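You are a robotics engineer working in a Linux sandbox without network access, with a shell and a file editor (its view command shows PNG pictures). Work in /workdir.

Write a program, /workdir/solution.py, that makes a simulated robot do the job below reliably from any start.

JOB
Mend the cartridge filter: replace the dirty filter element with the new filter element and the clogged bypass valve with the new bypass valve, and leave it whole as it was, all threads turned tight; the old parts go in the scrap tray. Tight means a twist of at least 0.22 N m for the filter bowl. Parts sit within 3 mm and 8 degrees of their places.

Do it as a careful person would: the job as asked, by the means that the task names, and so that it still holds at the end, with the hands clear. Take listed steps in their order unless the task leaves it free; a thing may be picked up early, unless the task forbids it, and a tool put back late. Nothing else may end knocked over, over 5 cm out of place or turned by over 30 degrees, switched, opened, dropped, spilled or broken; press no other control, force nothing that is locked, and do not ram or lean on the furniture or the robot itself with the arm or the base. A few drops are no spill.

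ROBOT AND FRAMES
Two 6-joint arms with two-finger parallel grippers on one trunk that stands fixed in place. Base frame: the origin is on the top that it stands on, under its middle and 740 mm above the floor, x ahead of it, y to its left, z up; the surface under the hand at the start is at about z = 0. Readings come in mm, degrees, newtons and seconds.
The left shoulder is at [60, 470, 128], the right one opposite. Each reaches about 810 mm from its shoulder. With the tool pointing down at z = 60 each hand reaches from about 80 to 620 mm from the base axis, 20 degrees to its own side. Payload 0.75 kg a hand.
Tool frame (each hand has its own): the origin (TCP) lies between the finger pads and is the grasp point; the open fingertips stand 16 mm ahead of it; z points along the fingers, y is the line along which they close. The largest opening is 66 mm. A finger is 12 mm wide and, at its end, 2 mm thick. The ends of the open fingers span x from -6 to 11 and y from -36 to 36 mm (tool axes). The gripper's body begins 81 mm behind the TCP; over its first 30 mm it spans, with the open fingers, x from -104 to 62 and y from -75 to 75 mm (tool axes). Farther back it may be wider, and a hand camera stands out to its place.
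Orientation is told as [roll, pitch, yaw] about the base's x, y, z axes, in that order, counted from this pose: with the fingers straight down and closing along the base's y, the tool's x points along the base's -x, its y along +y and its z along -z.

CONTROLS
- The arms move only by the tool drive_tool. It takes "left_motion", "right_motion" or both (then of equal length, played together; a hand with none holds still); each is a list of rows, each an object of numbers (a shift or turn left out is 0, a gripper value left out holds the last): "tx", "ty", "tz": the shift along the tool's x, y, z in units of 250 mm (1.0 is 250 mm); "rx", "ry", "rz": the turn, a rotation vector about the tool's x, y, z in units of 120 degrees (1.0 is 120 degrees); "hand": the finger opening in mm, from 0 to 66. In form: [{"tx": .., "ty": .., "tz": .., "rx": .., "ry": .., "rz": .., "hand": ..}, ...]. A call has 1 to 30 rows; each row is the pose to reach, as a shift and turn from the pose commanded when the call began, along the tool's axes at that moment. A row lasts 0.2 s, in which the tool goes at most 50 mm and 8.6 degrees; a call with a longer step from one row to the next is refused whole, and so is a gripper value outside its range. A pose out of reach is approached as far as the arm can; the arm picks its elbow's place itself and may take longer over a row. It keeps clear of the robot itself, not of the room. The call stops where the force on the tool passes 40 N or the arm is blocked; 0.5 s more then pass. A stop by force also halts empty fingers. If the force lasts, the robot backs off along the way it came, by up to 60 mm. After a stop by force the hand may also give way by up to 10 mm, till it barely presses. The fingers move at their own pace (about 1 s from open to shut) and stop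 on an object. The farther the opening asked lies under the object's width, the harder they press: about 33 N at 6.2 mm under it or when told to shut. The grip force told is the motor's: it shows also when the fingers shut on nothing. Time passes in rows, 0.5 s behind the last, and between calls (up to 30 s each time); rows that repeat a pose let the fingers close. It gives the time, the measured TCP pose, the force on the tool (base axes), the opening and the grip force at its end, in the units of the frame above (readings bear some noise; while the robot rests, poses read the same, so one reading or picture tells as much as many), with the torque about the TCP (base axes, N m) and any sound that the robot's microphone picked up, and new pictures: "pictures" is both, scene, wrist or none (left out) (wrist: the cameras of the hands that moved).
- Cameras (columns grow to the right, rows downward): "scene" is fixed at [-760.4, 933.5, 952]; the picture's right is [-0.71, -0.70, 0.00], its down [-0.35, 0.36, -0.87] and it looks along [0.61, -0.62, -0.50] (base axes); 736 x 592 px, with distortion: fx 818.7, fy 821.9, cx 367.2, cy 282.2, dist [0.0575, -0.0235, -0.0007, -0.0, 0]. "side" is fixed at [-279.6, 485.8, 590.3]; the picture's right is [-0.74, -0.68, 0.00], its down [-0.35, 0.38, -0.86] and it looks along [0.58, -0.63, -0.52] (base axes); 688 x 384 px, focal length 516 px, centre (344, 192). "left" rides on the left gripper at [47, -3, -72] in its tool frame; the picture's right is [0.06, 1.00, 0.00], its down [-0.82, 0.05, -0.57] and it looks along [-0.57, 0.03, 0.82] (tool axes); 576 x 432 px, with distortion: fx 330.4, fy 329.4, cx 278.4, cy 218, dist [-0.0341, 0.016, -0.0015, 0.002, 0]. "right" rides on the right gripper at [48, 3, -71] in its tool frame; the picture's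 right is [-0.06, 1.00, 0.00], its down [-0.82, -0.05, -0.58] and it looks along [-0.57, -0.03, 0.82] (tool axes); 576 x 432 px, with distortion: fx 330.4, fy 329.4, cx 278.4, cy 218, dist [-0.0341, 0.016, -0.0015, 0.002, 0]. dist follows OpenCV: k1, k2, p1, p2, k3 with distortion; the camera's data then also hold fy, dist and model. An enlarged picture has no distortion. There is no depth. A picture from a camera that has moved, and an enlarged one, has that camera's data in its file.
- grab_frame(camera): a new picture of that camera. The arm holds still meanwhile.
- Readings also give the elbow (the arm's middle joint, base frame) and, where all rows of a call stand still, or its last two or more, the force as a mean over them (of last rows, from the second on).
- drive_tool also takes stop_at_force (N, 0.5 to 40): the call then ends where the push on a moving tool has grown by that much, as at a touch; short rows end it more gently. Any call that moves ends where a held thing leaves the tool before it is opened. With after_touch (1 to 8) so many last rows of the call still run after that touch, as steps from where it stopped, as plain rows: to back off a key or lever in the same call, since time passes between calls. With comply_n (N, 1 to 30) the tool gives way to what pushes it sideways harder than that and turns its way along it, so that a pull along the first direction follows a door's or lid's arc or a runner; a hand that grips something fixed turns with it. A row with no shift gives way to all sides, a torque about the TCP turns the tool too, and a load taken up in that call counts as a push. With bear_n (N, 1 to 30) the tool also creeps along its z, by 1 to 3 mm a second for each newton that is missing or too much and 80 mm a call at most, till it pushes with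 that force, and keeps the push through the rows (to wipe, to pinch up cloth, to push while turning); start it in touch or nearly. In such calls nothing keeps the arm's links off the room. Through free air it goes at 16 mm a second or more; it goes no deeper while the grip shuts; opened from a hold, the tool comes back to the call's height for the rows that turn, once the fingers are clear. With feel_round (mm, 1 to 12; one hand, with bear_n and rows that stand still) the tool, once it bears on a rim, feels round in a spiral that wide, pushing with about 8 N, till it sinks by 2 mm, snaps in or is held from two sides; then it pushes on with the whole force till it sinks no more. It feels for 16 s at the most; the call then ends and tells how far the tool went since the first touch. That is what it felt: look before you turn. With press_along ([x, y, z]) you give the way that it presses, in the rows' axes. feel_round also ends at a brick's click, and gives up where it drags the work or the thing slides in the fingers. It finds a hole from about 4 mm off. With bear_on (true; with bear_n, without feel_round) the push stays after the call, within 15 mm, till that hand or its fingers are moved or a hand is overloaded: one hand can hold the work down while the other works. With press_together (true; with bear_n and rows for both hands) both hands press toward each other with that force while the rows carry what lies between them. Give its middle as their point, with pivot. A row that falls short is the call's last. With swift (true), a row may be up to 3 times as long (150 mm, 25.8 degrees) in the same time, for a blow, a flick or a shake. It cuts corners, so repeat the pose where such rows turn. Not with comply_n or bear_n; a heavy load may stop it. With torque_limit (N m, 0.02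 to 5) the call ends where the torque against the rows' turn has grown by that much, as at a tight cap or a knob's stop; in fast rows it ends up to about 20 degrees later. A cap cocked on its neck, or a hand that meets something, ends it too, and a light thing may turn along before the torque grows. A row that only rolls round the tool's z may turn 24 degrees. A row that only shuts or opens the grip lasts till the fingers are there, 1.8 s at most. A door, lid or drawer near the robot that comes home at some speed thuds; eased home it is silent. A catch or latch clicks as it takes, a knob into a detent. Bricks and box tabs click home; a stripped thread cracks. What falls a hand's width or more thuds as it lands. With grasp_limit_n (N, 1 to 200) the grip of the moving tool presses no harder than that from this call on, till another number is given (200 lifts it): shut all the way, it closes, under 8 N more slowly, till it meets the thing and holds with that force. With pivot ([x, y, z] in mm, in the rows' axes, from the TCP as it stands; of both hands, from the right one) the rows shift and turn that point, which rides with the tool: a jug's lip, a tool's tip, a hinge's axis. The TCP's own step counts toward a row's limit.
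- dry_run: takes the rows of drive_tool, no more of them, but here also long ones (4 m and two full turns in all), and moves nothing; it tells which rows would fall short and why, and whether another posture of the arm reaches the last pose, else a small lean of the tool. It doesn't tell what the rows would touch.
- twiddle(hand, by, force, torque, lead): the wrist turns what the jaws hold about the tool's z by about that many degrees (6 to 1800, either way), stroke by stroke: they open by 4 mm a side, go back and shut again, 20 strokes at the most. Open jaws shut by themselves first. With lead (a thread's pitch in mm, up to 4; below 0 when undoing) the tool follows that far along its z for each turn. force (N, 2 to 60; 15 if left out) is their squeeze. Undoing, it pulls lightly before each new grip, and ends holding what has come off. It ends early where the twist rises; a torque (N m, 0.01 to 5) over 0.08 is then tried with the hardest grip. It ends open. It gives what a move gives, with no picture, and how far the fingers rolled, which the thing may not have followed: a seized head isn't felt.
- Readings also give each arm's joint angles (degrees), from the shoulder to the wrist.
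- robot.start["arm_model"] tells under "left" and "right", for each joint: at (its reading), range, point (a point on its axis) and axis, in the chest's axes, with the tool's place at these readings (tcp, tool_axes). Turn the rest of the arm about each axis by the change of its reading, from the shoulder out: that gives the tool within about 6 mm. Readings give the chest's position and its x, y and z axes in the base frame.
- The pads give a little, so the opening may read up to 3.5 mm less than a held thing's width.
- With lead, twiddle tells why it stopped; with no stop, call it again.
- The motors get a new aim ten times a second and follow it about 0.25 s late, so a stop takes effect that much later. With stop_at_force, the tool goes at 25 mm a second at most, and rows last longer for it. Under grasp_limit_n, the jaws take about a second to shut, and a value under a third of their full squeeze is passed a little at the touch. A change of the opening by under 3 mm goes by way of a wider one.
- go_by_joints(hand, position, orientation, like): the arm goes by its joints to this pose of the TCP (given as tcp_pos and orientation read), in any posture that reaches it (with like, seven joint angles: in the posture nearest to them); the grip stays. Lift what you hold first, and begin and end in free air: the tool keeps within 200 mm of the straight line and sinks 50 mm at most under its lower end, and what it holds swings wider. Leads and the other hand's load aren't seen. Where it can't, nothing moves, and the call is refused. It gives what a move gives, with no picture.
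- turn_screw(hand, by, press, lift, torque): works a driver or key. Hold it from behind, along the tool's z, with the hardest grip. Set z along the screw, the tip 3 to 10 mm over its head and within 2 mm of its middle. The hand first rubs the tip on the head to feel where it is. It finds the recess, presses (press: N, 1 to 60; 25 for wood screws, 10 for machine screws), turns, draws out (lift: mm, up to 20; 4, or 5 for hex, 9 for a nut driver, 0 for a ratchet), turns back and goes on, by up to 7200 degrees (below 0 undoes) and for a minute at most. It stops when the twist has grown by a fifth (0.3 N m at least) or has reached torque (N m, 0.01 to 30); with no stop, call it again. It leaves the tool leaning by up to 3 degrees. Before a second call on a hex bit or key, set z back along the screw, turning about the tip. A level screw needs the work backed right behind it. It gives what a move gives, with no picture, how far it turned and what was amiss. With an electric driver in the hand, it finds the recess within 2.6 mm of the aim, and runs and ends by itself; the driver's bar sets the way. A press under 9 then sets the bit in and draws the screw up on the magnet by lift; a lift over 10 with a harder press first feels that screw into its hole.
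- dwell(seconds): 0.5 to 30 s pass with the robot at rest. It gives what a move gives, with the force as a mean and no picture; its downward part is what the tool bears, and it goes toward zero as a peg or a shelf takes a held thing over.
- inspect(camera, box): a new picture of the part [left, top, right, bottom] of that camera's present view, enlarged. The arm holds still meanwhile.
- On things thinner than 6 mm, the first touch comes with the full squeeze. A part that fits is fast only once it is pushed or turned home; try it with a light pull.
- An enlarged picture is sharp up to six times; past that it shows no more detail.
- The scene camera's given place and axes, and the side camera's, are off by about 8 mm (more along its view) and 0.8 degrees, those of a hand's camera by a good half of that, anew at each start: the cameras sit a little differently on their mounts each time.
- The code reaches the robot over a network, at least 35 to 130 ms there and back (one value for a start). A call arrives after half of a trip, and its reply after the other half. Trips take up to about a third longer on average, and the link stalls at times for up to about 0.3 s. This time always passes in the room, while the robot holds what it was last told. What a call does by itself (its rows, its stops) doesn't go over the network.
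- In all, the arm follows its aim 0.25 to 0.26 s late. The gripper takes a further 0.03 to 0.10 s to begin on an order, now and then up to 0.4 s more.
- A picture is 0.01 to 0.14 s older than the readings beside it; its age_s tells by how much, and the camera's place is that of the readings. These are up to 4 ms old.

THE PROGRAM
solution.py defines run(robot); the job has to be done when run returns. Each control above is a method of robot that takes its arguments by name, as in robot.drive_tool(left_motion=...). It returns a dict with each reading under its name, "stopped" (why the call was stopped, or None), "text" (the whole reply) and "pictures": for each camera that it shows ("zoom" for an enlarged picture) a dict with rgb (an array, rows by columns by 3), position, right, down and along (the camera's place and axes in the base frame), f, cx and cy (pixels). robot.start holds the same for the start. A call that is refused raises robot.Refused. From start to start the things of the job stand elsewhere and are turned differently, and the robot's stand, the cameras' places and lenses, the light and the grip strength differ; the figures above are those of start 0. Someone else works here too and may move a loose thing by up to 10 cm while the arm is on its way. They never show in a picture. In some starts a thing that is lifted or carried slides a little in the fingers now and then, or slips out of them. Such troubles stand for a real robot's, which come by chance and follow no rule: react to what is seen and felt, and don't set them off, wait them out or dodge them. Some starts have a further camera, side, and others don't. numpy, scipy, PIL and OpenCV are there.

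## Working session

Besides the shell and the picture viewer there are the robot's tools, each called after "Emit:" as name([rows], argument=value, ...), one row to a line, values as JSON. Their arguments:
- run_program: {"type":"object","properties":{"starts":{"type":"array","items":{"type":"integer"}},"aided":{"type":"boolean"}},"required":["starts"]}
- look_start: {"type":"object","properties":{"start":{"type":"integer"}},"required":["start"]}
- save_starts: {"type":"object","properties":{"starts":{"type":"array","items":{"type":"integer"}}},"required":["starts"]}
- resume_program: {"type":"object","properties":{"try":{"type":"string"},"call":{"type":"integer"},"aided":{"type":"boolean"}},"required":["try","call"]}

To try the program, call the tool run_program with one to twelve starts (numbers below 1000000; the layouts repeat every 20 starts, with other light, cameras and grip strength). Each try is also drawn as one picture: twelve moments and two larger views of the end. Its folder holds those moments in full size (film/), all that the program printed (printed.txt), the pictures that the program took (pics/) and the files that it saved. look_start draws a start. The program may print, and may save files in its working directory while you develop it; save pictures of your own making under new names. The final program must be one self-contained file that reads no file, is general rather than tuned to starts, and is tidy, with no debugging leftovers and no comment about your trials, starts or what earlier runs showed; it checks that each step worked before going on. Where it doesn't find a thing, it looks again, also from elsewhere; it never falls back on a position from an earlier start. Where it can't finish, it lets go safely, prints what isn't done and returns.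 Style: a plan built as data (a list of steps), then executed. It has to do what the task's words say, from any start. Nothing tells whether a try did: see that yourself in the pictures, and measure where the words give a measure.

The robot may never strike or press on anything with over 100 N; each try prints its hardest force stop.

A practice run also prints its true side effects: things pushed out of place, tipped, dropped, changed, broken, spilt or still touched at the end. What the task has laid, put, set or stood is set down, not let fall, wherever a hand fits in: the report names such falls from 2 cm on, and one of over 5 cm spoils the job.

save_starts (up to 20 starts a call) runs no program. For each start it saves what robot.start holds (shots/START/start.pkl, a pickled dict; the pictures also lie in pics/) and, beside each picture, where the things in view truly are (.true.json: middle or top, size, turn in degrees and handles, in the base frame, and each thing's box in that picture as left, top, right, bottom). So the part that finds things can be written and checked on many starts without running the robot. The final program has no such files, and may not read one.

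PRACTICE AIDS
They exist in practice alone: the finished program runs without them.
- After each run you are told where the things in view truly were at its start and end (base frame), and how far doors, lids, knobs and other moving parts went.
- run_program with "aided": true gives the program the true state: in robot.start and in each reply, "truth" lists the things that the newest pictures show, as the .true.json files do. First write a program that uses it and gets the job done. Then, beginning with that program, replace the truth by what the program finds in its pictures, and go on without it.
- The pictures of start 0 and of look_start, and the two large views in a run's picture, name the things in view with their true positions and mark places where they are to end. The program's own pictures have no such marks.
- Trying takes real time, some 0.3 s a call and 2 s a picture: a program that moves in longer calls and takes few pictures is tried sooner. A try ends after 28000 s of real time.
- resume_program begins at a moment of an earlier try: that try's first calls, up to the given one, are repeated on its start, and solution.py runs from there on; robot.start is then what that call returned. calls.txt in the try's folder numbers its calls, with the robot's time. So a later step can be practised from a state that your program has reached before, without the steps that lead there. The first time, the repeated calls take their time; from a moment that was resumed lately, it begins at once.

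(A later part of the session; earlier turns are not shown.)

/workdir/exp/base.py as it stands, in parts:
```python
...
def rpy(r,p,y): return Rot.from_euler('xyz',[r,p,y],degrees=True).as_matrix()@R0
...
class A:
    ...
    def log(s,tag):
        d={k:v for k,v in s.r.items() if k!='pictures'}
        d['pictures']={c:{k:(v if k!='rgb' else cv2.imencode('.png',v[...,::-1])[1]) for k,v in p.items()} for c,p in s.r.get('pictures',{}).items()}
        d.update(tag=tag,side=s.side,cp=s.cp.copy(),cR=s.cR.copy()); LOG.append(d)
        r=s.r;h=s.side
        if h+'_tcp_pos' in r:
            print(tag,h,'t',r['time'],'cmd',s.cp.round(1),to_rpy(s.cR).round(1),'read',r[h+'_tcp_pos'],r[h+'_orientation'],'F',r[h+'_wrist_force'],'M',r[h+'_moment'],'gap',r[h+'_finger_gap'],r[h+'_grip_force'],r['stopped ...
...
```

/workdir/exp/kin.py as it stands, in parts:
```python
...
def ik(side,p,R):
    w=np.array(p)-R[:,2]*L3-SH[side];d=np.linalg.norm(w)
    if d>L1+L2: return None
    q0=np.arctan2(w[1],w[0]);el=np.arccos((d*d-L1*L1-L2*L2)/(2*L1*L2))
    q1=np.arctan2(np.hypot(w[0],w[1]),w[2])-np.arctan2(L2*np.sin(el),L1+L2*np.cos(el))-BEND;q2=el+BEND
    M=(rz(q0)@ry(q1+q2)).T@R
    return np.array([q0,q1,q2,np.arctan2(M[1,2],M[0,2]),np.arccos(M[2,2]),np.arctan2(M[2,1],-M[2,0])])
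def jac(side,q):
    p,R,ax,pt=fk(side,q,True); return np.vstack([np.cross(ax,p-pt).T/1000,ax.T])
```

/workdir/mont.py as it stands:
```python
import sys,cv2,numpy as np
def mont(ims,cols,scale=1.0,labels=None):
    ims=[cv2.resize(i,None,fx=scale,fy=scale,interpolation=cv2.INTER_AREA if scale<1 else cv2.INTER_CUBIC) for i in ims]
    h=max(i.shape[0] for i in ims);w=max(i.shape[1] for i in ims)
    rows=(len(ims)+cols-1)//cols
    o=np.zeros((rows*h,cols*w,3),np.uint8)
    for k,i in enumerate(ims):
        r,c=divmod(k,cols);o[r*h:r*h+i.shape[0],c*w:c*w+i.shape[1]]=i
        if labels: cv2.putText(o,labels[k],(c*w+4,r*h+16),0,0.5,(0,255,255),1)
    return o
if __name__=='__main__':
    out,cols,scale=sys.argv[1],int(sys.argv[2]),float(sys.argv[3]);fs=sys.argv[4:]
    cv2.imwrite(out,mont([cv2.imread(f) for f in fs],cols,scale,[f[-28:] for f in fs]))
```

Emit:
run_program(starts=[7,2,8,16], aided=true)

```text
start 7: the program ran to its end; ended at 154 s after 54 calls; force stops 0; side effects: none; picture: runs/005_start7/film.png
truly, at the start (base frame, mm): new filter element middle [253.0, -192.0, 31.0], turned -157.0 degrees; new bypass valve middle [209.0, 13.0, 15.0], turned -53.0 degrees; filter bowl middle [315.0, 38.0, 78.0], turned -90.0 degrees; scrap tray top [325.0, 183.0, 4.0], turned -90.0 degrees; tall wing nut middle [254.0, 316.0, 62.0], turned -90.0 degrees; pushrod middle [326.0, 311.0, 39.0], turned -90.0 degrees; scrap tray middle [325.0, 183.0, 15.0], turned -90.0 degrees; pushrod middle [326.0, 351.0, 39.0], turned -90.0 degrees; oil filler cap middle [254.0, 371.0, 30.0], turned -90.0 degrees; pushrod middle [326.0, 391.0, 39.0], turned -90.0 degrees; tall wing nut middle [254.0, 426.0, 62.0], turned -90.0 degrees; long-shafted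 drive gear middle [322.0, -271.0, 39.0], turned -90.0 degrees; bronze bush middle [258.0, -271.0, 15.0], turned -90.0 degrees; pushrod middle [326.0, 431.0, 39.0], turned -90.0 degrees; cartridge filter leaflet middle [585.0, 63.0, 133.0], turned -87.0 degrees; clear rocker cover middle [450.0, 418.0, 43.0], turned -90.0 degrees
truly, at the end (base frame, mm): new filter element middle [253.0, -192.0, 31.0], turned -157.0 degrees; new bypass valve middle [209.0, 13.0, 15.0], turned -53.0 degrees; filter bowl middle [315.0, 38.0, 78.0], turned -90.0 degrees; scrap tray top [325.0, 183.0, 4.0], turned -90.0 degrees; bronze bush middle [258.0, -343.0, 15.0], turned -90.0 degrees; black idler gear middle [322.0, -343.0, 31.0], turned -90.0 degrees; long-shafted drive gear middle [322.0, -271.0, 39.0], turned -90.0 degrees; bronze bush middle [258.0, -271.0, 15.0], turned -90.0 degrees; tall wing nut middle [254.0, 316.0, 62.0], turned -90.0 degrees; gear housing middle [440.0, -302.0, 9.0], turned -90.0 degrees; pump cover middle [440.0, -447.0, 6.0], turned -90.0 degrees; knurled relief cap middle [440.0, -557.0, 19.0], turned -90.0 degrees; oil filler cap middle [254.0, 371.0, 30.0], turned -90.0 degrees; tall wing nut middle [254.0, 426.0, 62.0], turned -90.0 degrees; dowel pin middle [260.0, -660.0, 25.0], turned -90.0 degrees; cover screw middle [320.0, -660.0, 24.0], turned -90.0 degrees
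p 66.0 0.0 None
view right t 110.9 cmd [309.5  33.5 230.5] [ 14.6   8.  -80.1] read [307.5, 33.0, 229.3] [14.6, 8.2, -79.9] F [-4.1, -9.8, -4.6] M [0.18, -0.03, 0.05] gap 66.0 0.1 None
view right t 112.9 cmd [276.3  45.2 188.5] [  6.   10.6 -43.4] read [275.0, 45.9, 191.0] [6.1, 10.5, -43.5] F [-1.8, -2.5, -1.1] M [-0.02, -0.07, -0.03] gap 66.0 0.0 None
view right t 114.5 cmd [302.4 -14.2 207.1] [ 24.   21.1 -48.7] read [302.4, -12.3, 200.7] [23.1, 20.6, -48.9] F [3.9, 5.6, 1.7] M [-0.15, 0.02, 0.03] gap 66.0 0.1 None
view right t 118.5 cmd [213.2 -19.9 257.3] [-19.3  -5.3  51. ] read [212.3, -19.7, 258.8] [-19.4, -5.6, 51.0] F [-1.6, -9.8, -4.0] M [0.14, 0.01, 0.05] gap 66.0 0.0 None
view right t 122.3 cmd [323.3 -12.2 189.6] [ -0.6  25.8 -49.4] read [326.0, -11.9, 180.0] [-1.5, 25.4, -49.5] F [7.0, 8.3, 2.5] M [-0.2, 0.03, 0.1] gap 66.0 0.0 None
view right t 125.5 cmd [238.3 -47.2 244.4] [23.5 -7.9 27.6] read [240.1, -46.9, 238.7] [23.0, -7.2, 27.6] F [4.2, 7.2, 2.7] M [-0.14, 0.08, 0.04] gap 66.0 0.1 None
view right t 128.0 cmd [195.5 -12.6 218.8] [-2.9  5.  77.7] read [195.4, -13.0, 219.6] [-3.1, 4.9, 77.5] F [-2.7, -8.6, -4.9] M [0.17, 0.01, 0.04] gap 66.0 0.0 None
view right t 133.2 cmd [338.8 -14.2 191. ] [  4.6  22.4 -81.3] read [338.2, -11.5, 181.7] [3.8, 21.7, -81.4] F [5.3, 6.9, 1.9] M [-0.09, 0.12, 0.06] gap 66.0 0.0 None
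view right t 138.4 cmd [287.5 -11.9 200.2] [ 2.8  1.8 79.1] read [288.0, -10.5, 199.0] [2.8, 1.9, 78.6] F [1.7, 2.6, 2.0] M [0.04, 0.04, 0.03] gap 66.0 0.2 None
view right t 142.0 cmd [252.2 -37.4 237.5] [ 24.6  11.4 -19.2] read [254.2, -35.7, 231.5] [23.9, 11.4, -19.1] F [4.9, 6.8, 2.2] M [-0.19, 0.03, 0.07] gap 66.0 0.2 None
view right t 144.3 cmd [200.   -1.6 214.6] [  7.1  15.3 -74.9] read [200.1, -1.8, 213.9] [7.5, 15.3, -74.5] F [-2.1, -5.9, -3.2] M [0.2, 0.04, 0.03] gap 66.0 0.0 None
view right t 147.3 cmd [243.  -50.  220.8] [18.9 -5.3 -5.3] read [241.8, -47.9, 215.7] [18.3, -5.1, -5.5] F [2.8, 7.8, 2.5] M [-0.2, 0.04, 0.02] gap 66.0 0.0 None
view right t 149.1 cmd [259.4 -64.3 192.3] [ 4.6  0.8 14.1] read [257.8, -64.0, 192.0] [4.8, 0.6, 14.0] F [-2.7, -6.1, -2.5] M [0.12, -0.12, 0.0] gap 66.0 0.0 None
view right t 151.7 cmd [234.  -58.  243.2] [ 15.3  18.8 -39.5] read [236.3, -56.4, 238.4] [14.6, 18.5, -39.9] F [3.9, 6.0, 1.8] M [-0.16, 0.07, 0.03] gap 66.0 0.1 None
go right t 154.5 cmd [ 250. -380.  300.] [0. 0. 0.] read [252.6, -378.5, 301.0] [0.9, 0.1, 0.0] F [3.5, 1.0, 2.4] M [0.12, -0.16, 0.0] gap 66.0 0.0 None

start 2: the program ran to its end; ended at 158 s after 54 calls; force stops 0; side effects: none; picture: runs/005_start2/film.png
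truly, at the start (base frame, mm): new filter element middle [404.0, -71.0, 31.0], turned 166.0 degrees; new bypass valve middle [162.0, -249.0, 15.0], turned -158.0 degrees; filter bowl middle [315.0, -62.0, 78.0], turned -90.0 degrees; scrap tray top [325.0, 83.0, 4.0], turned -90.0 degrees; tall wing nut middle [254.0, 216.0, 62.0], turned -90.0 degrees; scrap tray middle [325.0, 83.0, 15.0], turned -90.0 degrees; pushrod middle [326.0, 211.0, 39.0], turned -90.0 degrees; pushrod middle [326.0, 251.0, 39.0], turned -90.0 degrees; oil filler cap middle [254.0, 271.0, 30.0], turned -90.0 degrees; long-shafted drive gear middle [322.0, -371.0, 39.0], turned -90.0 degrees; pushrod middle [326.0, 291.0, 39.0], turned -90.0 degrees; bronze bush middle [258.0, -371.0, 15.0], turned -90.0 degrees; tall wing nut middle [254.0, 326.0, 62.0], turned -90.0 degrees; pushrod middle [326.0, 331.0, 39.0], turned -90.0 degrees; black idler gear middle [322.0, -443.0, 31.0], turned -90.0 degrees; cartridge filter leaflet middle [609.0, -69.0, 133.0], turned -91.0 degrees
truly, at the end (base frame, mm): new filter element middle [404.0, -71.0, 31.0], turned 166.0 degrees; new bypass valve middle [162.0, -249.0, 15.0], turned -158.0 degrees; filter bowl middle [315.0, -62.0, 78.0], turned -90.0 degrees; scrap tray top [325.0, 83.0, 4.0], turned -90.0 degrees; tall wing nut middle [254.0, 326.0, 62.0], turned -90.0 degrees; pushrod middle [326.0, 331.0, 39.0], turned -90.0 degrees; long-shafted drive gear middle [322.0, -371.0, 39.0], turned -90.0 degrees; bronze bush middle [258.0, -371.0, 15.0], turned -90.0 degrees; tall wing nut middle [254.0, 216.0, 62.0], turned -90.0 degrees; pushrod middle [326.0, 291.0, 39.0], turned -90.0 degrees; black idler gear middle [322.0, -443.0, 31.0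], turned -90.0 degrees; bronze bush middle [258.0, -443.0, 15.0], turned -90.0 degrees; oil filler cap middle [254.0, 271.0, 30.0], turned -90.0 degrees; pushrod middle [326.0, 251.0, 39.0], turned -90.0 degrees; pushrod middle [326.0, 211.0, 39.0], turned -90.0 degrees; blue breather middle [403.0, 495.0, 16.0], turned -90.0 degrees
.9 cmd [ 259.4 -164.3  192.3] [ 4.6  0.8 14.1] read [257.7, -164.0, 192.8] [4.7, 0.8, 13.7] F [-3.6, -3.9, -2.4] M [0.14, -0.04, -0.03] gap 66.0 0.0 None
view right t 123.5 cmd [ 234.  -158.   243.2] [ 15.3  18.8 -39.5] read [234.9, -157.5, 240.9] [14.7, 18.4, -39.4] F [4.1, 3.9, 1.9] M [-0.11, 0.05, 0.06] gap 66.0 0.0 None
view right t 126.1 cmd [ 349.1 -197.7  247.8] [10.8  6.4 20.5] read [348.3, -197.9, 249.1] [10.8, 6.5, 20.2] F [-3.7, -4.0, -3.1] M [0.12, -0.11, -0.06] gap 66.0 0.0 None
view right t 128.2 cmd [285.4 -81.5 186.5] [ 16.9   2.3 -26.2] read [285.8, -81.1, 190.8] [17.3, 2.2, -26.0] F [0.3, -0.8, 2.0] M [-0.08, 0.09, 0.0] gap 66.0 0.1 None
view right t 132.7 cmd [276.2 -73.5 200.6] [-13.2  15.6  98.6] read [276.6, -72.6, 201.2] [-13.2, 15.7, 98.4] F [0.8, 3.0, 1.3] M [-0.07, 0.1, -0.03] gap 66.0 0.0 None
view right t 136.4 cmd [ 295.1 -127.3  205.1] [ 6.  17.9 -5.4] read [297.5, -126.6, 199.4] [5.2, 18.2, -5.5] F [6.2, 6.3, 0.7] M [-0.12, 0.05, 0.07] gap 66.0 0.0 None
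view right t 139.0 cmd [ 245.  -105.3  239.4] [  7.3  21.  -66.5] read [247.5, -103.6, 234.7] [6.6, 20.5, -66.7] F [3.6, 4.9, 2.8] M [-0.07, 0.08, 0.05] gap 66.0 0.1 None
view right t 141.0 cmd [241.3 -60.4 232.5] [ -5.    7.5 -36.5] read [241.2, -61.6, 232.9] [-5.1, 7.4, -36.8] F [-3.5, -7.1, -3.3] M [0.17, -0.04, 0.0] gap 66.0 0.1 None
view right t 143.2 cmd [329.2 -50.4 197.2] [ 14.3  14.2 -75.8] read [329.7, -48.1, 188.8] [13.5, 13.4, -75.6] F [4.8, 6.5, 1.5] M [-0.1, 0.13, 0.02] gap 66.0 0.1 None
view right t 147.4 cmd [261.5 -97.4 261.7] [-13.6  -5.2  47.4] read [263.3, -93.7, 255.9] [-13.8, -4.7, 47.2] F [2.6, 8.0, 2.1] M [0.15, -0.05, 0.04] gap 66.0 0.0 None
view right t 149.2 cmd [196.4  -2.  231.6] [-11.3  -1.2  43.8] read [197.2, -2.2, 230.6] [-11.9, -1.4, 44.3] F [-1.5, -10.2, -4.6] M [0.09, -0.12, 0.03] gap 66.0 0.1 None
view right t 151.6 cmd [ 327.1 -141.1  229.6] [-6.8  2.9 45.7] read [330.1, -140.0, 223.5] [-7.3, 3.7, 45.3] F [4.8, 6.5, 2.5] M [-0.16, 0.07, -0.06] gap 66.0 0.0 None
view right t 154.2 cmd [ 345.2 -163.6  199.9] [20.2 22.7 -0.1] read [346.5, -162.8, 193.6] [19.6, 23.2, 0.0] F [5.9, 4.3, 1.1] M [-0.1, 0.04, 0.08] gap 66.0 0.2 None
view right t 155.9 cmd [ 249.2 -134.   226.3] [15.3  3.5 10.9] read [251.6, -133.3, 223.9] [14.8, 3.9, 10.9] F [3.0, 4.5, 1.0] M [-0.02, 0.08, 0.03] gap 66.0 0.1 None
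go right t 158.3 cmd [ 250. -380.  300.] [0. 0. 0.] read [251.7, -379.1, 298.2] [0.4, 0.3, 0.2] F [2.4, 0.8, 0.6] M [0.09, -0.15, 0.02] gap 66.0 0.0 None

start 8: the program ran to its end; ended at 151 s after 54 calls; force stops 0; side effects: none; picture: runs/005_start8/film.png
truly, at the start (base frame, mm): new filter element middle [230.0, -79.0, 31.0], turned 77.0 degrees; new bypass valve middle [376.0, 4.0, 15.0], turned 118.0 degrees; filter bowl middle [265.0, 138.0, 78.0], turned -90.0 degrees; scrap tray top [275.0, 282.0, 4.0], turned -90.0 degrees; cover screw middle [270.0, -560.0, 24.0], turned -90.0 degrees; knurled relief cap middle [390.0, -457.0, 19.0], turned -90.0 degrees; tall wing nut middle [204.0, 415.0, 62.0], turned -90.0 degrees; cover screw middle [270.0, -598.0, 24.0], turned -90.0 degrees; dowel pin middle [210.0, -560.0, 25.0], turned -90.0 degrees; pushrod middle [276.0, 410.0, 39.0], turned -90.0 degrees; scrap tray middle [275.0, 282.0, 15.0], turned -90.0 degrees; dowel pin middle [210.0, -598.0, 25.0], turned -90.0 degrees; cover screw middle [270.0, -636.0, 24.0], turned -90.0 degrees; green cross screwdriver middle [385.0, -613.0, 15.0], turned -90.0 degrees; pushrod middle [276.0, 450.0, 39.0], turned -90.0 degrees; pump cover middle [390.0, -348.0, 6.0], turned -90.0 degrees
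truly, at the end (base frame, mm): new filter element middle [230.0, -79.0, 31.0], turned 77.0 degrees; new bypass valve middle [376.0, 4.0, 15.0], turned 118.0 degrees; filter bowl middle [265.0, 138.0, 78.0], turned -90.0 degrees; scrap tray top [275.0, 282.0, 4.0], turned -90.0 degrees; tall wing nut middle [204.0, 415.0, 62.0], turned -90.0 degrees; pushrod middle [276.0, 410.0, 39.0], turned -90.0 degrees; pushrod middle [276.0, 450.0, 39.0], turned -90.0 degrees; tall wing nut middle [204.0, 525.0, 62.0], turned -90.0 degrees; pushrod middle [276.0, 490.0, 39.0], turned -90.0 degrees; oil filler cap middle [204.0, 471.0, 30.0], turned -90.0 degrees; pushrod middle [276.0, 530.0, 39.0], turned -90.0 degrees; scrap tray middle [275.0, 282.0, 15.0], turned -90.0 degrees; black idler gear middle [272.0, -243.0, 31.0], turned -90.0 degrees; knurled relief cap middle [390.0, -457.0, 19.0], turned -90.0 degrees; bronze bush middle [208.0, -243.0, 15.0], turned -90.0 degrees; cover screw middle [270.0, -560.0, 24.0], turned -90.0 degrees
gap 66.0 0.0 None
view right t 116.2 cmd [156.3  -4.5 235.1] [ 23.7   9.5 -37.9] read [157.2, -6.8, 226.7] [22.9, 8.5, -37.9] F [-0.7, -5.7, -1.8] M [-0.14, 0.08, 0.0] gap 66.0 0.1 None
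view right t 118.2 cmd [260.6  69.7 240.5] [ 20.4  12.6 -19.3] read [262.3, 68.0, 235.4] [19.6, 11.7, -19.9] F [-3.9, -9.2, -4.4] M [0.13, -0.1, -0.05] gap 66.0 0.0 None
view right t 120.0 cmd [252.4  85.8 207.1] [ 24.   21.1 -48.7] read [253.5, 86.7, 187.3] [22.5, 19.7, -49.0] F [3.8, 10.1, 1.4] M [-0.1, 0.14, 0.0] gap 66.0 0.1 None
view right t 123.2 cmd [188.3  52.8 244.4] [23.5 -7.9 27.6] read [190.3, 54.9, 224.8] [21.6, -6.7, 27.6] F [3.2, 7.6, 1.5] M [-0.14, 0.1, 0.04] gap 66.0 0.0 None
view right t 127.0 cmd [288.8  85.8 191. ] [  4.6  22.4 -81.3] read [290.4, 85.0, 183.2] [4.8, 21.3, -81.0] F [-5.0, -9.4, -2.2] M [0.18, -0.05, -0.01] gap 66.0 0.1 None
view right t 129.6 cmd [202.2  62.6 237.5] [ 24.6  11.4 -19.2] read [205.3, 65.2, 219.2] [22.6, 10.7, -19.8] F [2.8, 8.9, 0.9] M [0.14, -0.06, -0.03] gap 66.0 0.1 None
view right t 131.2 cmd [193.   50.  220.8] [18.9 -5.3 -5.3] read [194.0, 51.7, 210.1] [17.7, -5.6, -5.6] F [1.1, 5.0, 2.6] M [0.03, 0.04, -0.01] gap 66.0 0.2 None
view right t 133.0 cmd [209.4  35.7 192.3] [ 4.6  0.8 14.1] read [210.1, 34.5, 187.0] [3.6, 0.8, 13.8] F [-2.8, -9.7, -3.5] M [0.14, -0.11, -0.02] gap 66.0 0.1 None
view right t 135.6 cmd [184.   42.  243.2] [ 15.3  18.8 -39.5] read [187.2, 43.2, 226.7] [13.5, 17.2, -40.1] F [3.4, 9.5, 1.5] M [-0.15, 0.01, 0.02] gap 66.0 0.1 None
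view right t 137.4 cmd [195.   94.7 239.4] [  7.3  21.  -66.5] read [196.9, 94.6, 232.0] [7.2, 19.9, -66.7] F [-2.9, -9.8, -5.4] M [0.16, 0.0, 0.0] gap 66.0 0.1 None
view right t 140.0 cmd [295.2  36.4 199.9] [20.2 22.7 -0.1] read [297.3, 35.9, 194.4] [18.9, 22.6, -0.9] F [-6.6, -9.0, -2.9] M [0.07, -0.08, -0.1] gap 66.0 0.1 None
view right t 141.8 cmd [199.2  66.  226.3] [15.3  3.5 10.9] read [199.8, 67.6, 205.3] [12.8, 4.1, 10.8] F [-0.2, 0.4, -2.0] M [0.13, 0.01, -0.01] gap 66.0 0.1 None
view right t 143.6 cmd [229.4  15.1 229.6] [ 7.  -9.3 33.9] read [230.7, 17.2, 213.5] [5.2, -7.9, 34.0] F [3.9, 10.0, 2.7] M [-0.17, 0.09, 0.0] gap 66.0 0.1 None
view right t 147.0 cmd [268.8  94.1 201.4] [ 23.9  18.  -52. ] read [270.6, 90.8, 194.0] [23.1, 16.8, -52.0] F [-1.8, -5.9, -1.0] M [-0.14, 0.09, 0.04] gap 66.0 0.0 None
go right t 150.9 cmd [ 250. -380.  300.] [0. 0. 0.] read [251.8, -378.2, 299.4] [0.0, -0.2, -0.2] F [2.8, 2.0, 3.6] M [0.09, -0.12, 0.0] gap 66.0 0.0 None

start 16: the program ran to its end; ended at 159 s after 54 calls; force stops 0; side effects: none; picture: runs/005_start16/film.png
truly, at the start (base frame, mm): new filter element middle [383.0, -235.0, 31.0], turned 36.0 degrees; new bypass valve middle [408.0, -85.0, 15.0], turned 60.0 degrees; filter bowl middle [315.0, -12.0, 78.0], turned -90.0 degrees; scrap tray top [325.0, 132.0, 4.0], turned -90.0 degrees; tall wing nut middle [254.0, 265.0, 62.0], turned -90.0 degrees; scrap tray middle [325.0, 132.0, 15.0], turned -90.0 degrees; pushrod middle [326.0, 260.0, 39.0], turned -90.0 degrees; pushrod middle [326.0, 300.0, 39.0], turned -90.0 degrees; long-shafted drive gear middle [322.0, -321.0, 39.0], turned -90.0 degrees; cartridge filter leaflet middle [567.0, 21.0, 133.0], turned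 -90.0 degrees; bronze bush middle [258.0, -321.0, 15.0], turned -90.0 degrees; pushrod middle [326.0, 340.0, 39.0], turned -90.0 degrees; oil filler cap middle [254.0, 321.0, 30.0], turned -90.0 degrees; tall wing nut middle [254.0, 375.0, 62.0], turned -90.0 degrees; black idler gear middle [322.0, -393.0, 31.0], turned -90.0 degrees; pushrod middle [326.0, 380.0, 39.0], turned -90.0 degrees
truly, at the end (base frame, mm): new filter element middle [383.0, -235.0, 31.0], turned 36.0 degrees; new bypass valve middle [408.0, -85.0, 15.0], turned 60.0 degrees; filter bowl middle [315.0, -12.0, 78.0], turned -90.0 degrees; scrap tray top [325.0, 132.0, 4.0], turned -90.0 degrees; tall wing nut middle [254.0, 375.0, 62.0], turned -90.0 degrees; tall wing nut middle [254.0, 265.0, 62.0], turned -90.0 degrees; pushrod middle [326.0, 380.0, 39.0], turned -90.0 degrees; pushrod middle [326.0, 340.0, 39.0], turned -90.0 degrees; oil filler cap middle [254.0, 321.0, 30.0], turned -90.0 degrees; black idler gear middle [322.0, -393.0, 31.0], turned -90.0 degrees; bronze bush middle [258.0, -393.0, 15.0], turned -90.0 degrees; pushrod middle [326.0, 300.0, 39.0], turned -90.0 degrees; long-shafted drive gear middle [322.0, -321.0, 39.0], turned -90.0 degrees; bronze bush middle [258.0, -321.0, 15.0], turned -90.0 degrees; pushrod middle [326.0, 260.0, 39.0], turned -90.0 degrees; clear rocker cover middle [450.0, 367.0, 43.0], turned -90.0 degrees
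iew right t 119.8 cmd [252.2 -87.4 237.5] [ 24.6  11.4 -19.2] read [254.3, -86.5, 232.6] [23.8, 11.7, -19.4] F [3.3, 5.5, 2.5] M [-0.12, 0.12, 0.05] gap 66.0 0.1 None
view right t 122.2 cmd [200.  -51.6 214.6] [  7.1  15.3 -74.9] read [200.3, -53.6, 214.9] [7.5, 15.2, -74.5] F [-1.1, -4.8, -3.1] M [0.15, 0.01, 0.02] gap 66.0 0.1 None
view right t 125.5 cmd [ 243.  -100.   220.8] [18.9 -5.3 -5.3] read [243.1, -98.4, 217.7] [18.6, -5.2, -5.4] F [0.8, 3.0, 0.2] M [0.05, 0.04, 0.0] gap 66.0 0.0 None
view right t 127.2 cmd [ 259.4 -114.3  192.3] [ 4.6  0.8 14.1] read [257.5, -114.5, 192.4] [4.8, 0.7, 14.1] F [-3.5, -5.1, -2.7] M [0.09, -0.11, -0.02] gap 66.0 0.1 None
view right t 129.8 cmd [ 234.  -108.   243.2] [ 15.3  18.8 -39.5] read [236.9, -106.9, 240.4] [14.6, 18.4, -39.4] F [3.0, 5.6, 2.0] M [-0.13, 0.06, 0.07] gap 66.0 0.1 None
view right t 132.4 cmd [ 349.1 -147.7  247.8] [10.8  6.4 20.5] read [347.6, -149.1, 247.7] [10.9, 6.6, 20.2] F [-4.9, -4.3, -3.6] M [0.15, -0.09, -0.03] gap 66.0 0.0 None
view right t 134.6 cmd [285.4 -31.5 186.5] [ 16.9   2.3 -26.2] read [283.7, -33.8, 192.6] [17.5, 2.5, -26.1] F [-0.5, -1.6, 0.8] M [0.0, 0.1, 0.01] gap 66.0 0.1 None
view right t 139.0 cmd [276.2 -23.5 200.6] [-13.2  15.6  98.6] read [276.9, -22.4, 199.0] [-13.0, 15.8, 98.7] F [0.7, 4.2, 2.2] M [-0.06, 0.09, -0.04] gap 66.0 0.0 None
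view right t 142.8 cmd [295.1 -77.3 205.1] [ 6.  17.9 -5.4] read [296.7, -75.2, 198.9] [5.0, 18.3, -5.4] F [4.7, 6.3, 0.8] M [-0.06, -0.02, 0.0] gap 66.0 0.0 None
view right t 145.4 cmd [245.  -55.3 239.4] [  7.3  21.  -66.5] read [246.6, -54.5, 234.0] [6.7, 20.5, -66.4] F [3.0, 3.7, 0.3] M [0.02, 0.01, 0.02] gap 66.0 0.1 None
view right t 147.5 cmd [241.3 -10.4 232.5] [ -5.    7.5 -36.5] read [241.9, -10.2, 232.8] [-5.0, 7.2, -36.7] F [-4.5, -9.0, -5.1] M [0.14, 0.03, 0.02] gap 66.0 0.1 None
view right t 149.7 cmd [329.2  -0.4 197.2] [ 14.3  14.2 -75.8] read [329.5, 1.9, 187.8] [13.3, 13.6, -75.7] F [5.0, 9.1, 2.6] M [-0.08, 0.12, 0.01] gap 66.0 0.1 None
view right t 153.9 cmd [261.5 -47.4 261.7] [-13.6  -5.2  47.4] read [262.6, -43.2, 253.8] [-13.8, -4.5, 47.0] F [3.4, 10.4, 2.6] M [0.11, 0.04, 0.02] gap 66.0 0.1 None
view right t 155.5 cmd [327.1 -91.1 229.6] [-6.8  2.9 45.7] read [328.7, -91.4, 233.2] [-6.9, 2.2, 45.5] F [-0.4, -0.1, 1.5] M [0.0, -0.08, 0.0] gap 66.0 0.2 None
go right t 158.5 cmd [ 250. -380.  300.] [0. 0. 0.] read [253.6, -380.9, 301.7] [0.6, -0.2, 0.2] F [2.9, 1.4, 3.0] M [0.01, -0.19, -0.04] gap 66.0 0.0 None
```

```bash
cd /workdir; cat > exp/a1.py <<'E'
exec(open('exp/base.py').read());exec(open('exp/kin.py').read())
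np.set_printoptions(precision=2,suppress=True,linewidth=200)
for run in (7,2,8,16):
    L=pickle.load(open(f'runs/005_start{run}/log.pkl','rb'))
    for h in('left','right'):
        D=[];T=[];Q=[];E=[]
        for d in L:
            if d['side']!=h or d['tag']=='start': continue
            q=ik(h,d[h+'_tcp_pos'],rpy(*d[h+'_orientation'])); qc=ik(h,d['cp'],d['cR'])
            s=-1 if h=='left' else 1
            qr=np.delete(d[h+'_joint angles'],2)*[s,1,1,s,1,s]
            E.append(np.degrees(q)-qr)
            D.append(np.degrees(qc-q));T.append(-jac(h,q).T@np.r_[d[h+'_wrist_force'],d[h+'_moment']]);Q.append(np.degrees(q))
        D,T,Q=map(np.array,(D,T,Q))
        print(run,h,'ikerr',np.abs(E).max(0))
        fit=[np.polyfit(D[:,i],T[:,i],1) for i in range(6)]
        print('  kp',np.array([f[0] for f in fit]),'off',np.array([f[1] for f in fit]),'res deg',np.array([np.std(np.polyval(f,D[:,i])-T[:,i])/f[0] for i,f in enumerate(fit)]))
        print('  dmin',np.percentile(D,10,axis=0),'dmax',np.percentile(D,90,axis=0))
        if run==7 and h=='left':
            for k in range(1,24): print(Q[k].round(0),np.sign(Q[k]-Q[k-1]).astype(int),D[k],T[k])
E
python3 exp/a1.py; python3 mont.py v/a.jpg 4 0.85 runs/005_start{7,2,8,16}/pics/0{05,09}_left.png  runs/005_start{7,2,8,16}/pics/0{45,49}_right.png
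```

```text
7 left ikerr [0.07 0.23 0.41 0.16 0.18 0.16]
  kp [ 0.    0.01 -0.03 -0.    0.03  0.  ] off [-0.05 -0.28  0.21  0.05  0.15 -0.  ] res deg [  184.84    62.02   -55.39 -1323.57    49.58   213.51]
  dmin [-13.58 -18.82 -13.5   -1.48 -18.67  -0.24] dmax [ 8.55  1.63 26.91 17.66  7.76 90.08]
[-60.  32.  50.   8. 101.  20.] [-1  1 -1  1 -1  1] [-0.36 -0.08  0.35  0.08 -0.16 -0.15] [-0.12 -0.51 -2.21  0.14 -1.82 -0.02]
[ -47.   13.   76.  -24.   84. -138.] [ 1 -1  1 -1 -1 -1] [ 0.02 -1.2   0.73  0.04 -0.47 -0.14] [-0.8   0.21  2.17  0.12  1.52  0.01]
[-65.  35.  46.  -2. 112.   6.] [-1  1 -1  1  1  1] [ 0.03 -1.31  0.63 -0.23 -0.4  -0.02] [ 0.1   0.26  1.91  0.12  1.73 -0.01]
[-63.  34.  43.   0. 109.  10.] [ 1 -1 -1  1 -1  1] [ 0.25 -1.5   0.09 -0.09 -0.77  0.37] [-0.06 -1.08 -0.31  0.01  0.28 -0.  ]
[-57.  19.  74.   5.  90. -21.] [ 1 -1  1  1 -1 -1] [-0.07 -1.02 -0.05  0.05  0.24 -0.22] [ 0.3  -0.33  1.91  0.14  1.58  0.02]
[-60.   3.  81.   1.  93. -27.] [-1 -1  1 -1  1 -1] [-0.19 -1.1   1.11 -0.29 -0.38 -0.47] [-0.01 -0.32  0.98 -0.09  1.07 -0.03]
[-55.  40.  35.  -1. 112.  13.] [ 1  1 -1 -1  1  1] [ 0.04 -0.66  1.88  0.05 -1.11  0.4 ] [ 0.38 -0.51 -2.01  0.09 -2.04  0.05]
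[-57.  24.  57.  -2. 105. -40.] [-1 -1  1 -1 -1 -1] [-0.24 -1.21  0.5  -0.2  -0.39 -0.34] [ 0.01 -0.15  1.86 -0.03  1.68  0.01]
[-69.   7.  77.   3.  93. -66.] [-1 -1  1  1 -1 -1] [-0.03 -0.69 -0.01 -0.16 -0.19 -0.09] [-0.25  0.09  2.   -0.13  1.33  0.  ]
[ -43.   11.   85.  -26.   73. -127.] [ 1  1  1 -1 -1 -1] [ 0.03  0.16  0.39 -0.37 -0.49 -0.45] [ 0.35  0.4  -0.01  0.06 -0.36 -0.02]
[-69.  28.  51.  -2. 103. -42.] [-1  1 -1  1  1  1] [-0.17  0.19 -0.16 -0.21 -0.    0.2 ] [ 0.27 -0.71 -1.91  0.09 -1.45 -0.02]
[-69.   3.  89.   4.  72. -79.] [-1 -1  1  1 -1 -1] [-0.24 -1.09  0.3  -0.22  0.03 -0.22] [ 0.22 -0.04  1.84  0.07  1.21 -0.  ]
[ -76.   31.   52.   18.   88. -152.] [-1  1 -1  1  1 -1] [-0.18 -0.1   0.14 -0.11 -0.15 -0.13] [-0.72 -1.01 -2.34  0.13 -1.71 -0.02]
[-58.   2.  91.  -8.  67. -60.] [ 1 -1  1 -1 -1  1] [ 0.17 -1.01  0.64 -0.25  0.16  0.37] [-0.31 -0.59  1.23 -0.14  1.27 -0.05]
[-51.   7.  79. -22.  91.  -8.] [ 1  1 -1 -1  1  1] [ 0.    0.32 -0.38 -0.3   0.3   0.05] [ 0.75 -0.48 -2.11 -0.2  -1.24  0.01]
[ -43.   29.   56.  -30.   99. -107.] [ 1  1 -1 -1  1 -1] [-0.02  0.02  0.06 -0.09 -0.32 -0.27] [ 0.64 -0.28 -0.84  0.01 -0.68 -0.03]
[-53.  42.  28. -18. 125. -76.] [-1  1 -1  1  1  1] [-27.77 -13.82  21.07  43.45 -13.68  88.11] [ 0.01 -0.6  -0.94 -0.07 -0.78 -0.03]
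[ -58.   10.   83.  -11.   70. -175.] [-1 -1  1  1 -1 -1] [ -7.45 -12.74  14.19   3.65  -8.23  27.44] [-0.55 -0.13  1.76 -0.04  1.33 -0.02]
[ -55.   37.   38.    1.  100. -159.] [ 1  1 -1  1  1  1] [-13.41 -17.01  23.62   9.98 -18.23  18.96] [-0.02 -1.33 -2.33  0.06 -1.84  0.03]
[-62.  31.  57.   2. 105.  -4.] [-1 -1  1  1  1  1] [-12.41 -18.4   25.56  16.19 -19.69  16.36] [0.46 0.41 2.47 0.19 1.9  0.01]
[ -43.   21.   70.  -20.   88. -156.] [ 1 -1  1 -1 -1 -1] [-10.18  -5.86  -0.14   8.67  -1.5   23.39] [-0.71 -0.61  1.52 -0.04  1.49  0.  ]
[-57.  30.  62.   5. 103. -29.] [-1  1 -1  1  1  1] [-11.57 -14.29  17.39  16.34 -17.94  16.16] [0.18 0.04 2.17 0.03 1.72 0.01]
[-37.  32.  61. -31.  99. -56.] [ 1  1 -1 -1 -1 -1] [-12.01   1.34 -14.53  12.89   7.94  19.35] [-0.68  0.58  1.49  0.09  0.91 -0.02]
7 right ikerr [0.05 0.2  0.29 0.14 0.15 0.14]
  kp [ 0.35 -0.72  1.75 -0.12 -1.66  0.  ] off [ 0.27 -0.43  0.32 -0.02  0.35  0.01] res deg [ 0.99 -0.53  0.93 -0.69 -0.73  6.48]
  dmin [-0.24 -1.12 -0.62 -0.25 -0.42 -0.58] dmax [0.15 0.49 0.64 0.26 0.61 0.36]
2 left ikerr [0.09 0.19 0.28 0.07 0.13 0.15]
  kp [-0.32 -0.58  3.38  0.16 -0.67  0.  ] off [ 0.09 -0.35  0.89  0.04  0.3  -0.01] res deg [-1.83 -0.6   0.47  1.   -2.57 11.21]
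  dmin [-0.29 -1.19 -0.8  -0.29 -0.22 -0.36] dmax [0.18 0.75 0.31 0.31 0.38 0.45]
2 right ikerr [0.06 0.21 0.23 0.15 0.16 0.13]
  kp [-0.14 -0.11  2.78 -0.04 -1.89  0.03] off [ 0.14 -0.2  -0.16 -0.01  0.03  0.  ] res deg [-2.69 -3.92  0.41 -3.01 -0.55  0.79]
  dmin [-0.24 -1.22 -0.29 -0.09 -0.5  -0.49] dmax [0.16 0.24 0.69 0.49 0.14 0.36]
8 left ikerr [0.13 0.19 0.19 0.08 0.12 0.15]
  kp [-0.07 -0.19  2.79  0.2  -1.7   0.04] off [ 0.04 -0.21  0.36  0.06  0.21 -0.  ] res deg [-5.   -1.68  0.34  0.64 -0.56  0.62]
  dmin [-0.09 -1.2  -0.85 -0.57 -0.39 -0.3 ] dmax [0.29 0.32 0.66 0.03 0.29 0.47]
8 right ikerr [0.09 0.17 0.21 0.09 0.16 0.16]
  kp [ 0.52 -0.31  1.51  0.09  0.71  0.01] off [ 0.04 -0.74  0.06 -0.03  0.06 -0.  ] res deg [ 0.78 -2.06  1.26  1.09  2.31  1.31]
  dmin [-0.21 -1.96 -0.55  0.26 -0.56 -0.54] dmax [ 0.03 -0.29  0.37  0.8   0.09  0.22]
16 left ikerr [0.07 0.16 0.25 0.09 0.1  0.13]
  kp [ 0.39 -0.41  1.55  0.12 -0.75 -0.01] off [ 0.2  -0.33  0.41  0.08  0.42  0.  ] res deg [ 1.31 -0.81  0.95  0.76 -1.8  -2.36]
  dmin [-0.01 -1.22 -0.32 -0.53 -0.56 -0.26] dmax [0.25 0.31 0.69 0.01 0.27 0.42]
16 right ikerr [0.11 0.18 0.22 0.14 0.15 0.18]
  kp [ 0.19 -0.34  2.69 -0.04 -2.21 -0.01] off [ 0.01 -0.19  0.13 -0.06  0.23 -0.  ] res deg [ 1.96 -1.5   0.46 -3.2  -0.51 -2.49]
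  dmin [-0.16 -1.32 -0.51 -0.25 -0.55 -0.36] dmax [0.2  0.44 0.72 0.28 0.3  0.41][ WARN:0@0.102] global loadsave.cpp:275 findDecoder imread_('runs/005_start7/pics/045_right.png'): can't open/read file: check file path/integrity
[ WARN:0@0.102] global loadsave.cpp:275 findDecoder imread_('runs/005_start7/pics/049_right.png'): can't open/read file: check file path/integrity
[ WARN:0@0.113] global loadsave.cpp:275 findDecoder imread_('runs/005_start2/pics/049_right.png'): can't open/read file: check file path/integrity
[ WARN:0@0.113] global loadsave.cpp:275 findDecoder imread_('runs/005_start8/pics/045_right.png'): can't open/read file: check file path/integrity
[ WARN:0@0.113] global loadsave.cpp:275 findDecoder imread_('runs/005_start8/pics/049_right.png'): can't open/read file: check file path/integrity
[ WARN:0@0.124] global loadsave.cpp:275 findDecoder imread_('runs/005_start16/pics/049_right.png'): can't open/read file: check file path/integrity
Traceback (most recent call last):
  File "/workdir/mont.py", line 13, in <module>
    cv2.imwrite(out,mont([cv2.imread(f) for f in fs],cols,scale,[f[-28:] for f in fs]))
                    ~~~~^^^^^^^^^^^^^^^^^^^^^^^^^^^^^^^^^^^^^^^^^^^^^^^^^^^^^^^^^^^^^^
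  File "/workdir/mont.py", line 3, in mont
    ims=[cv2.resize(i,None,fx=scale,fy=scale,interpolation=cv2.INTER_AREA if scale<1 else cv2.INTER_CUBIC) for i in ims]
         ~~~~~~~~~~^^^^^^^^^^^^^^^^^^^^^^^^^^^^^^^^^^^^^^^^^^^^^^^^^^^^^^^^^^^^^^^^^^^^^^^^^^^^^^^^^^^^^^^
cv2.error: OpenCV(4.12.0) /io/opencv/modules/imgproc/src/resize.cpp:4208: error: (-215:Assertion failed) !ssize.empty() in function 'resize'
```

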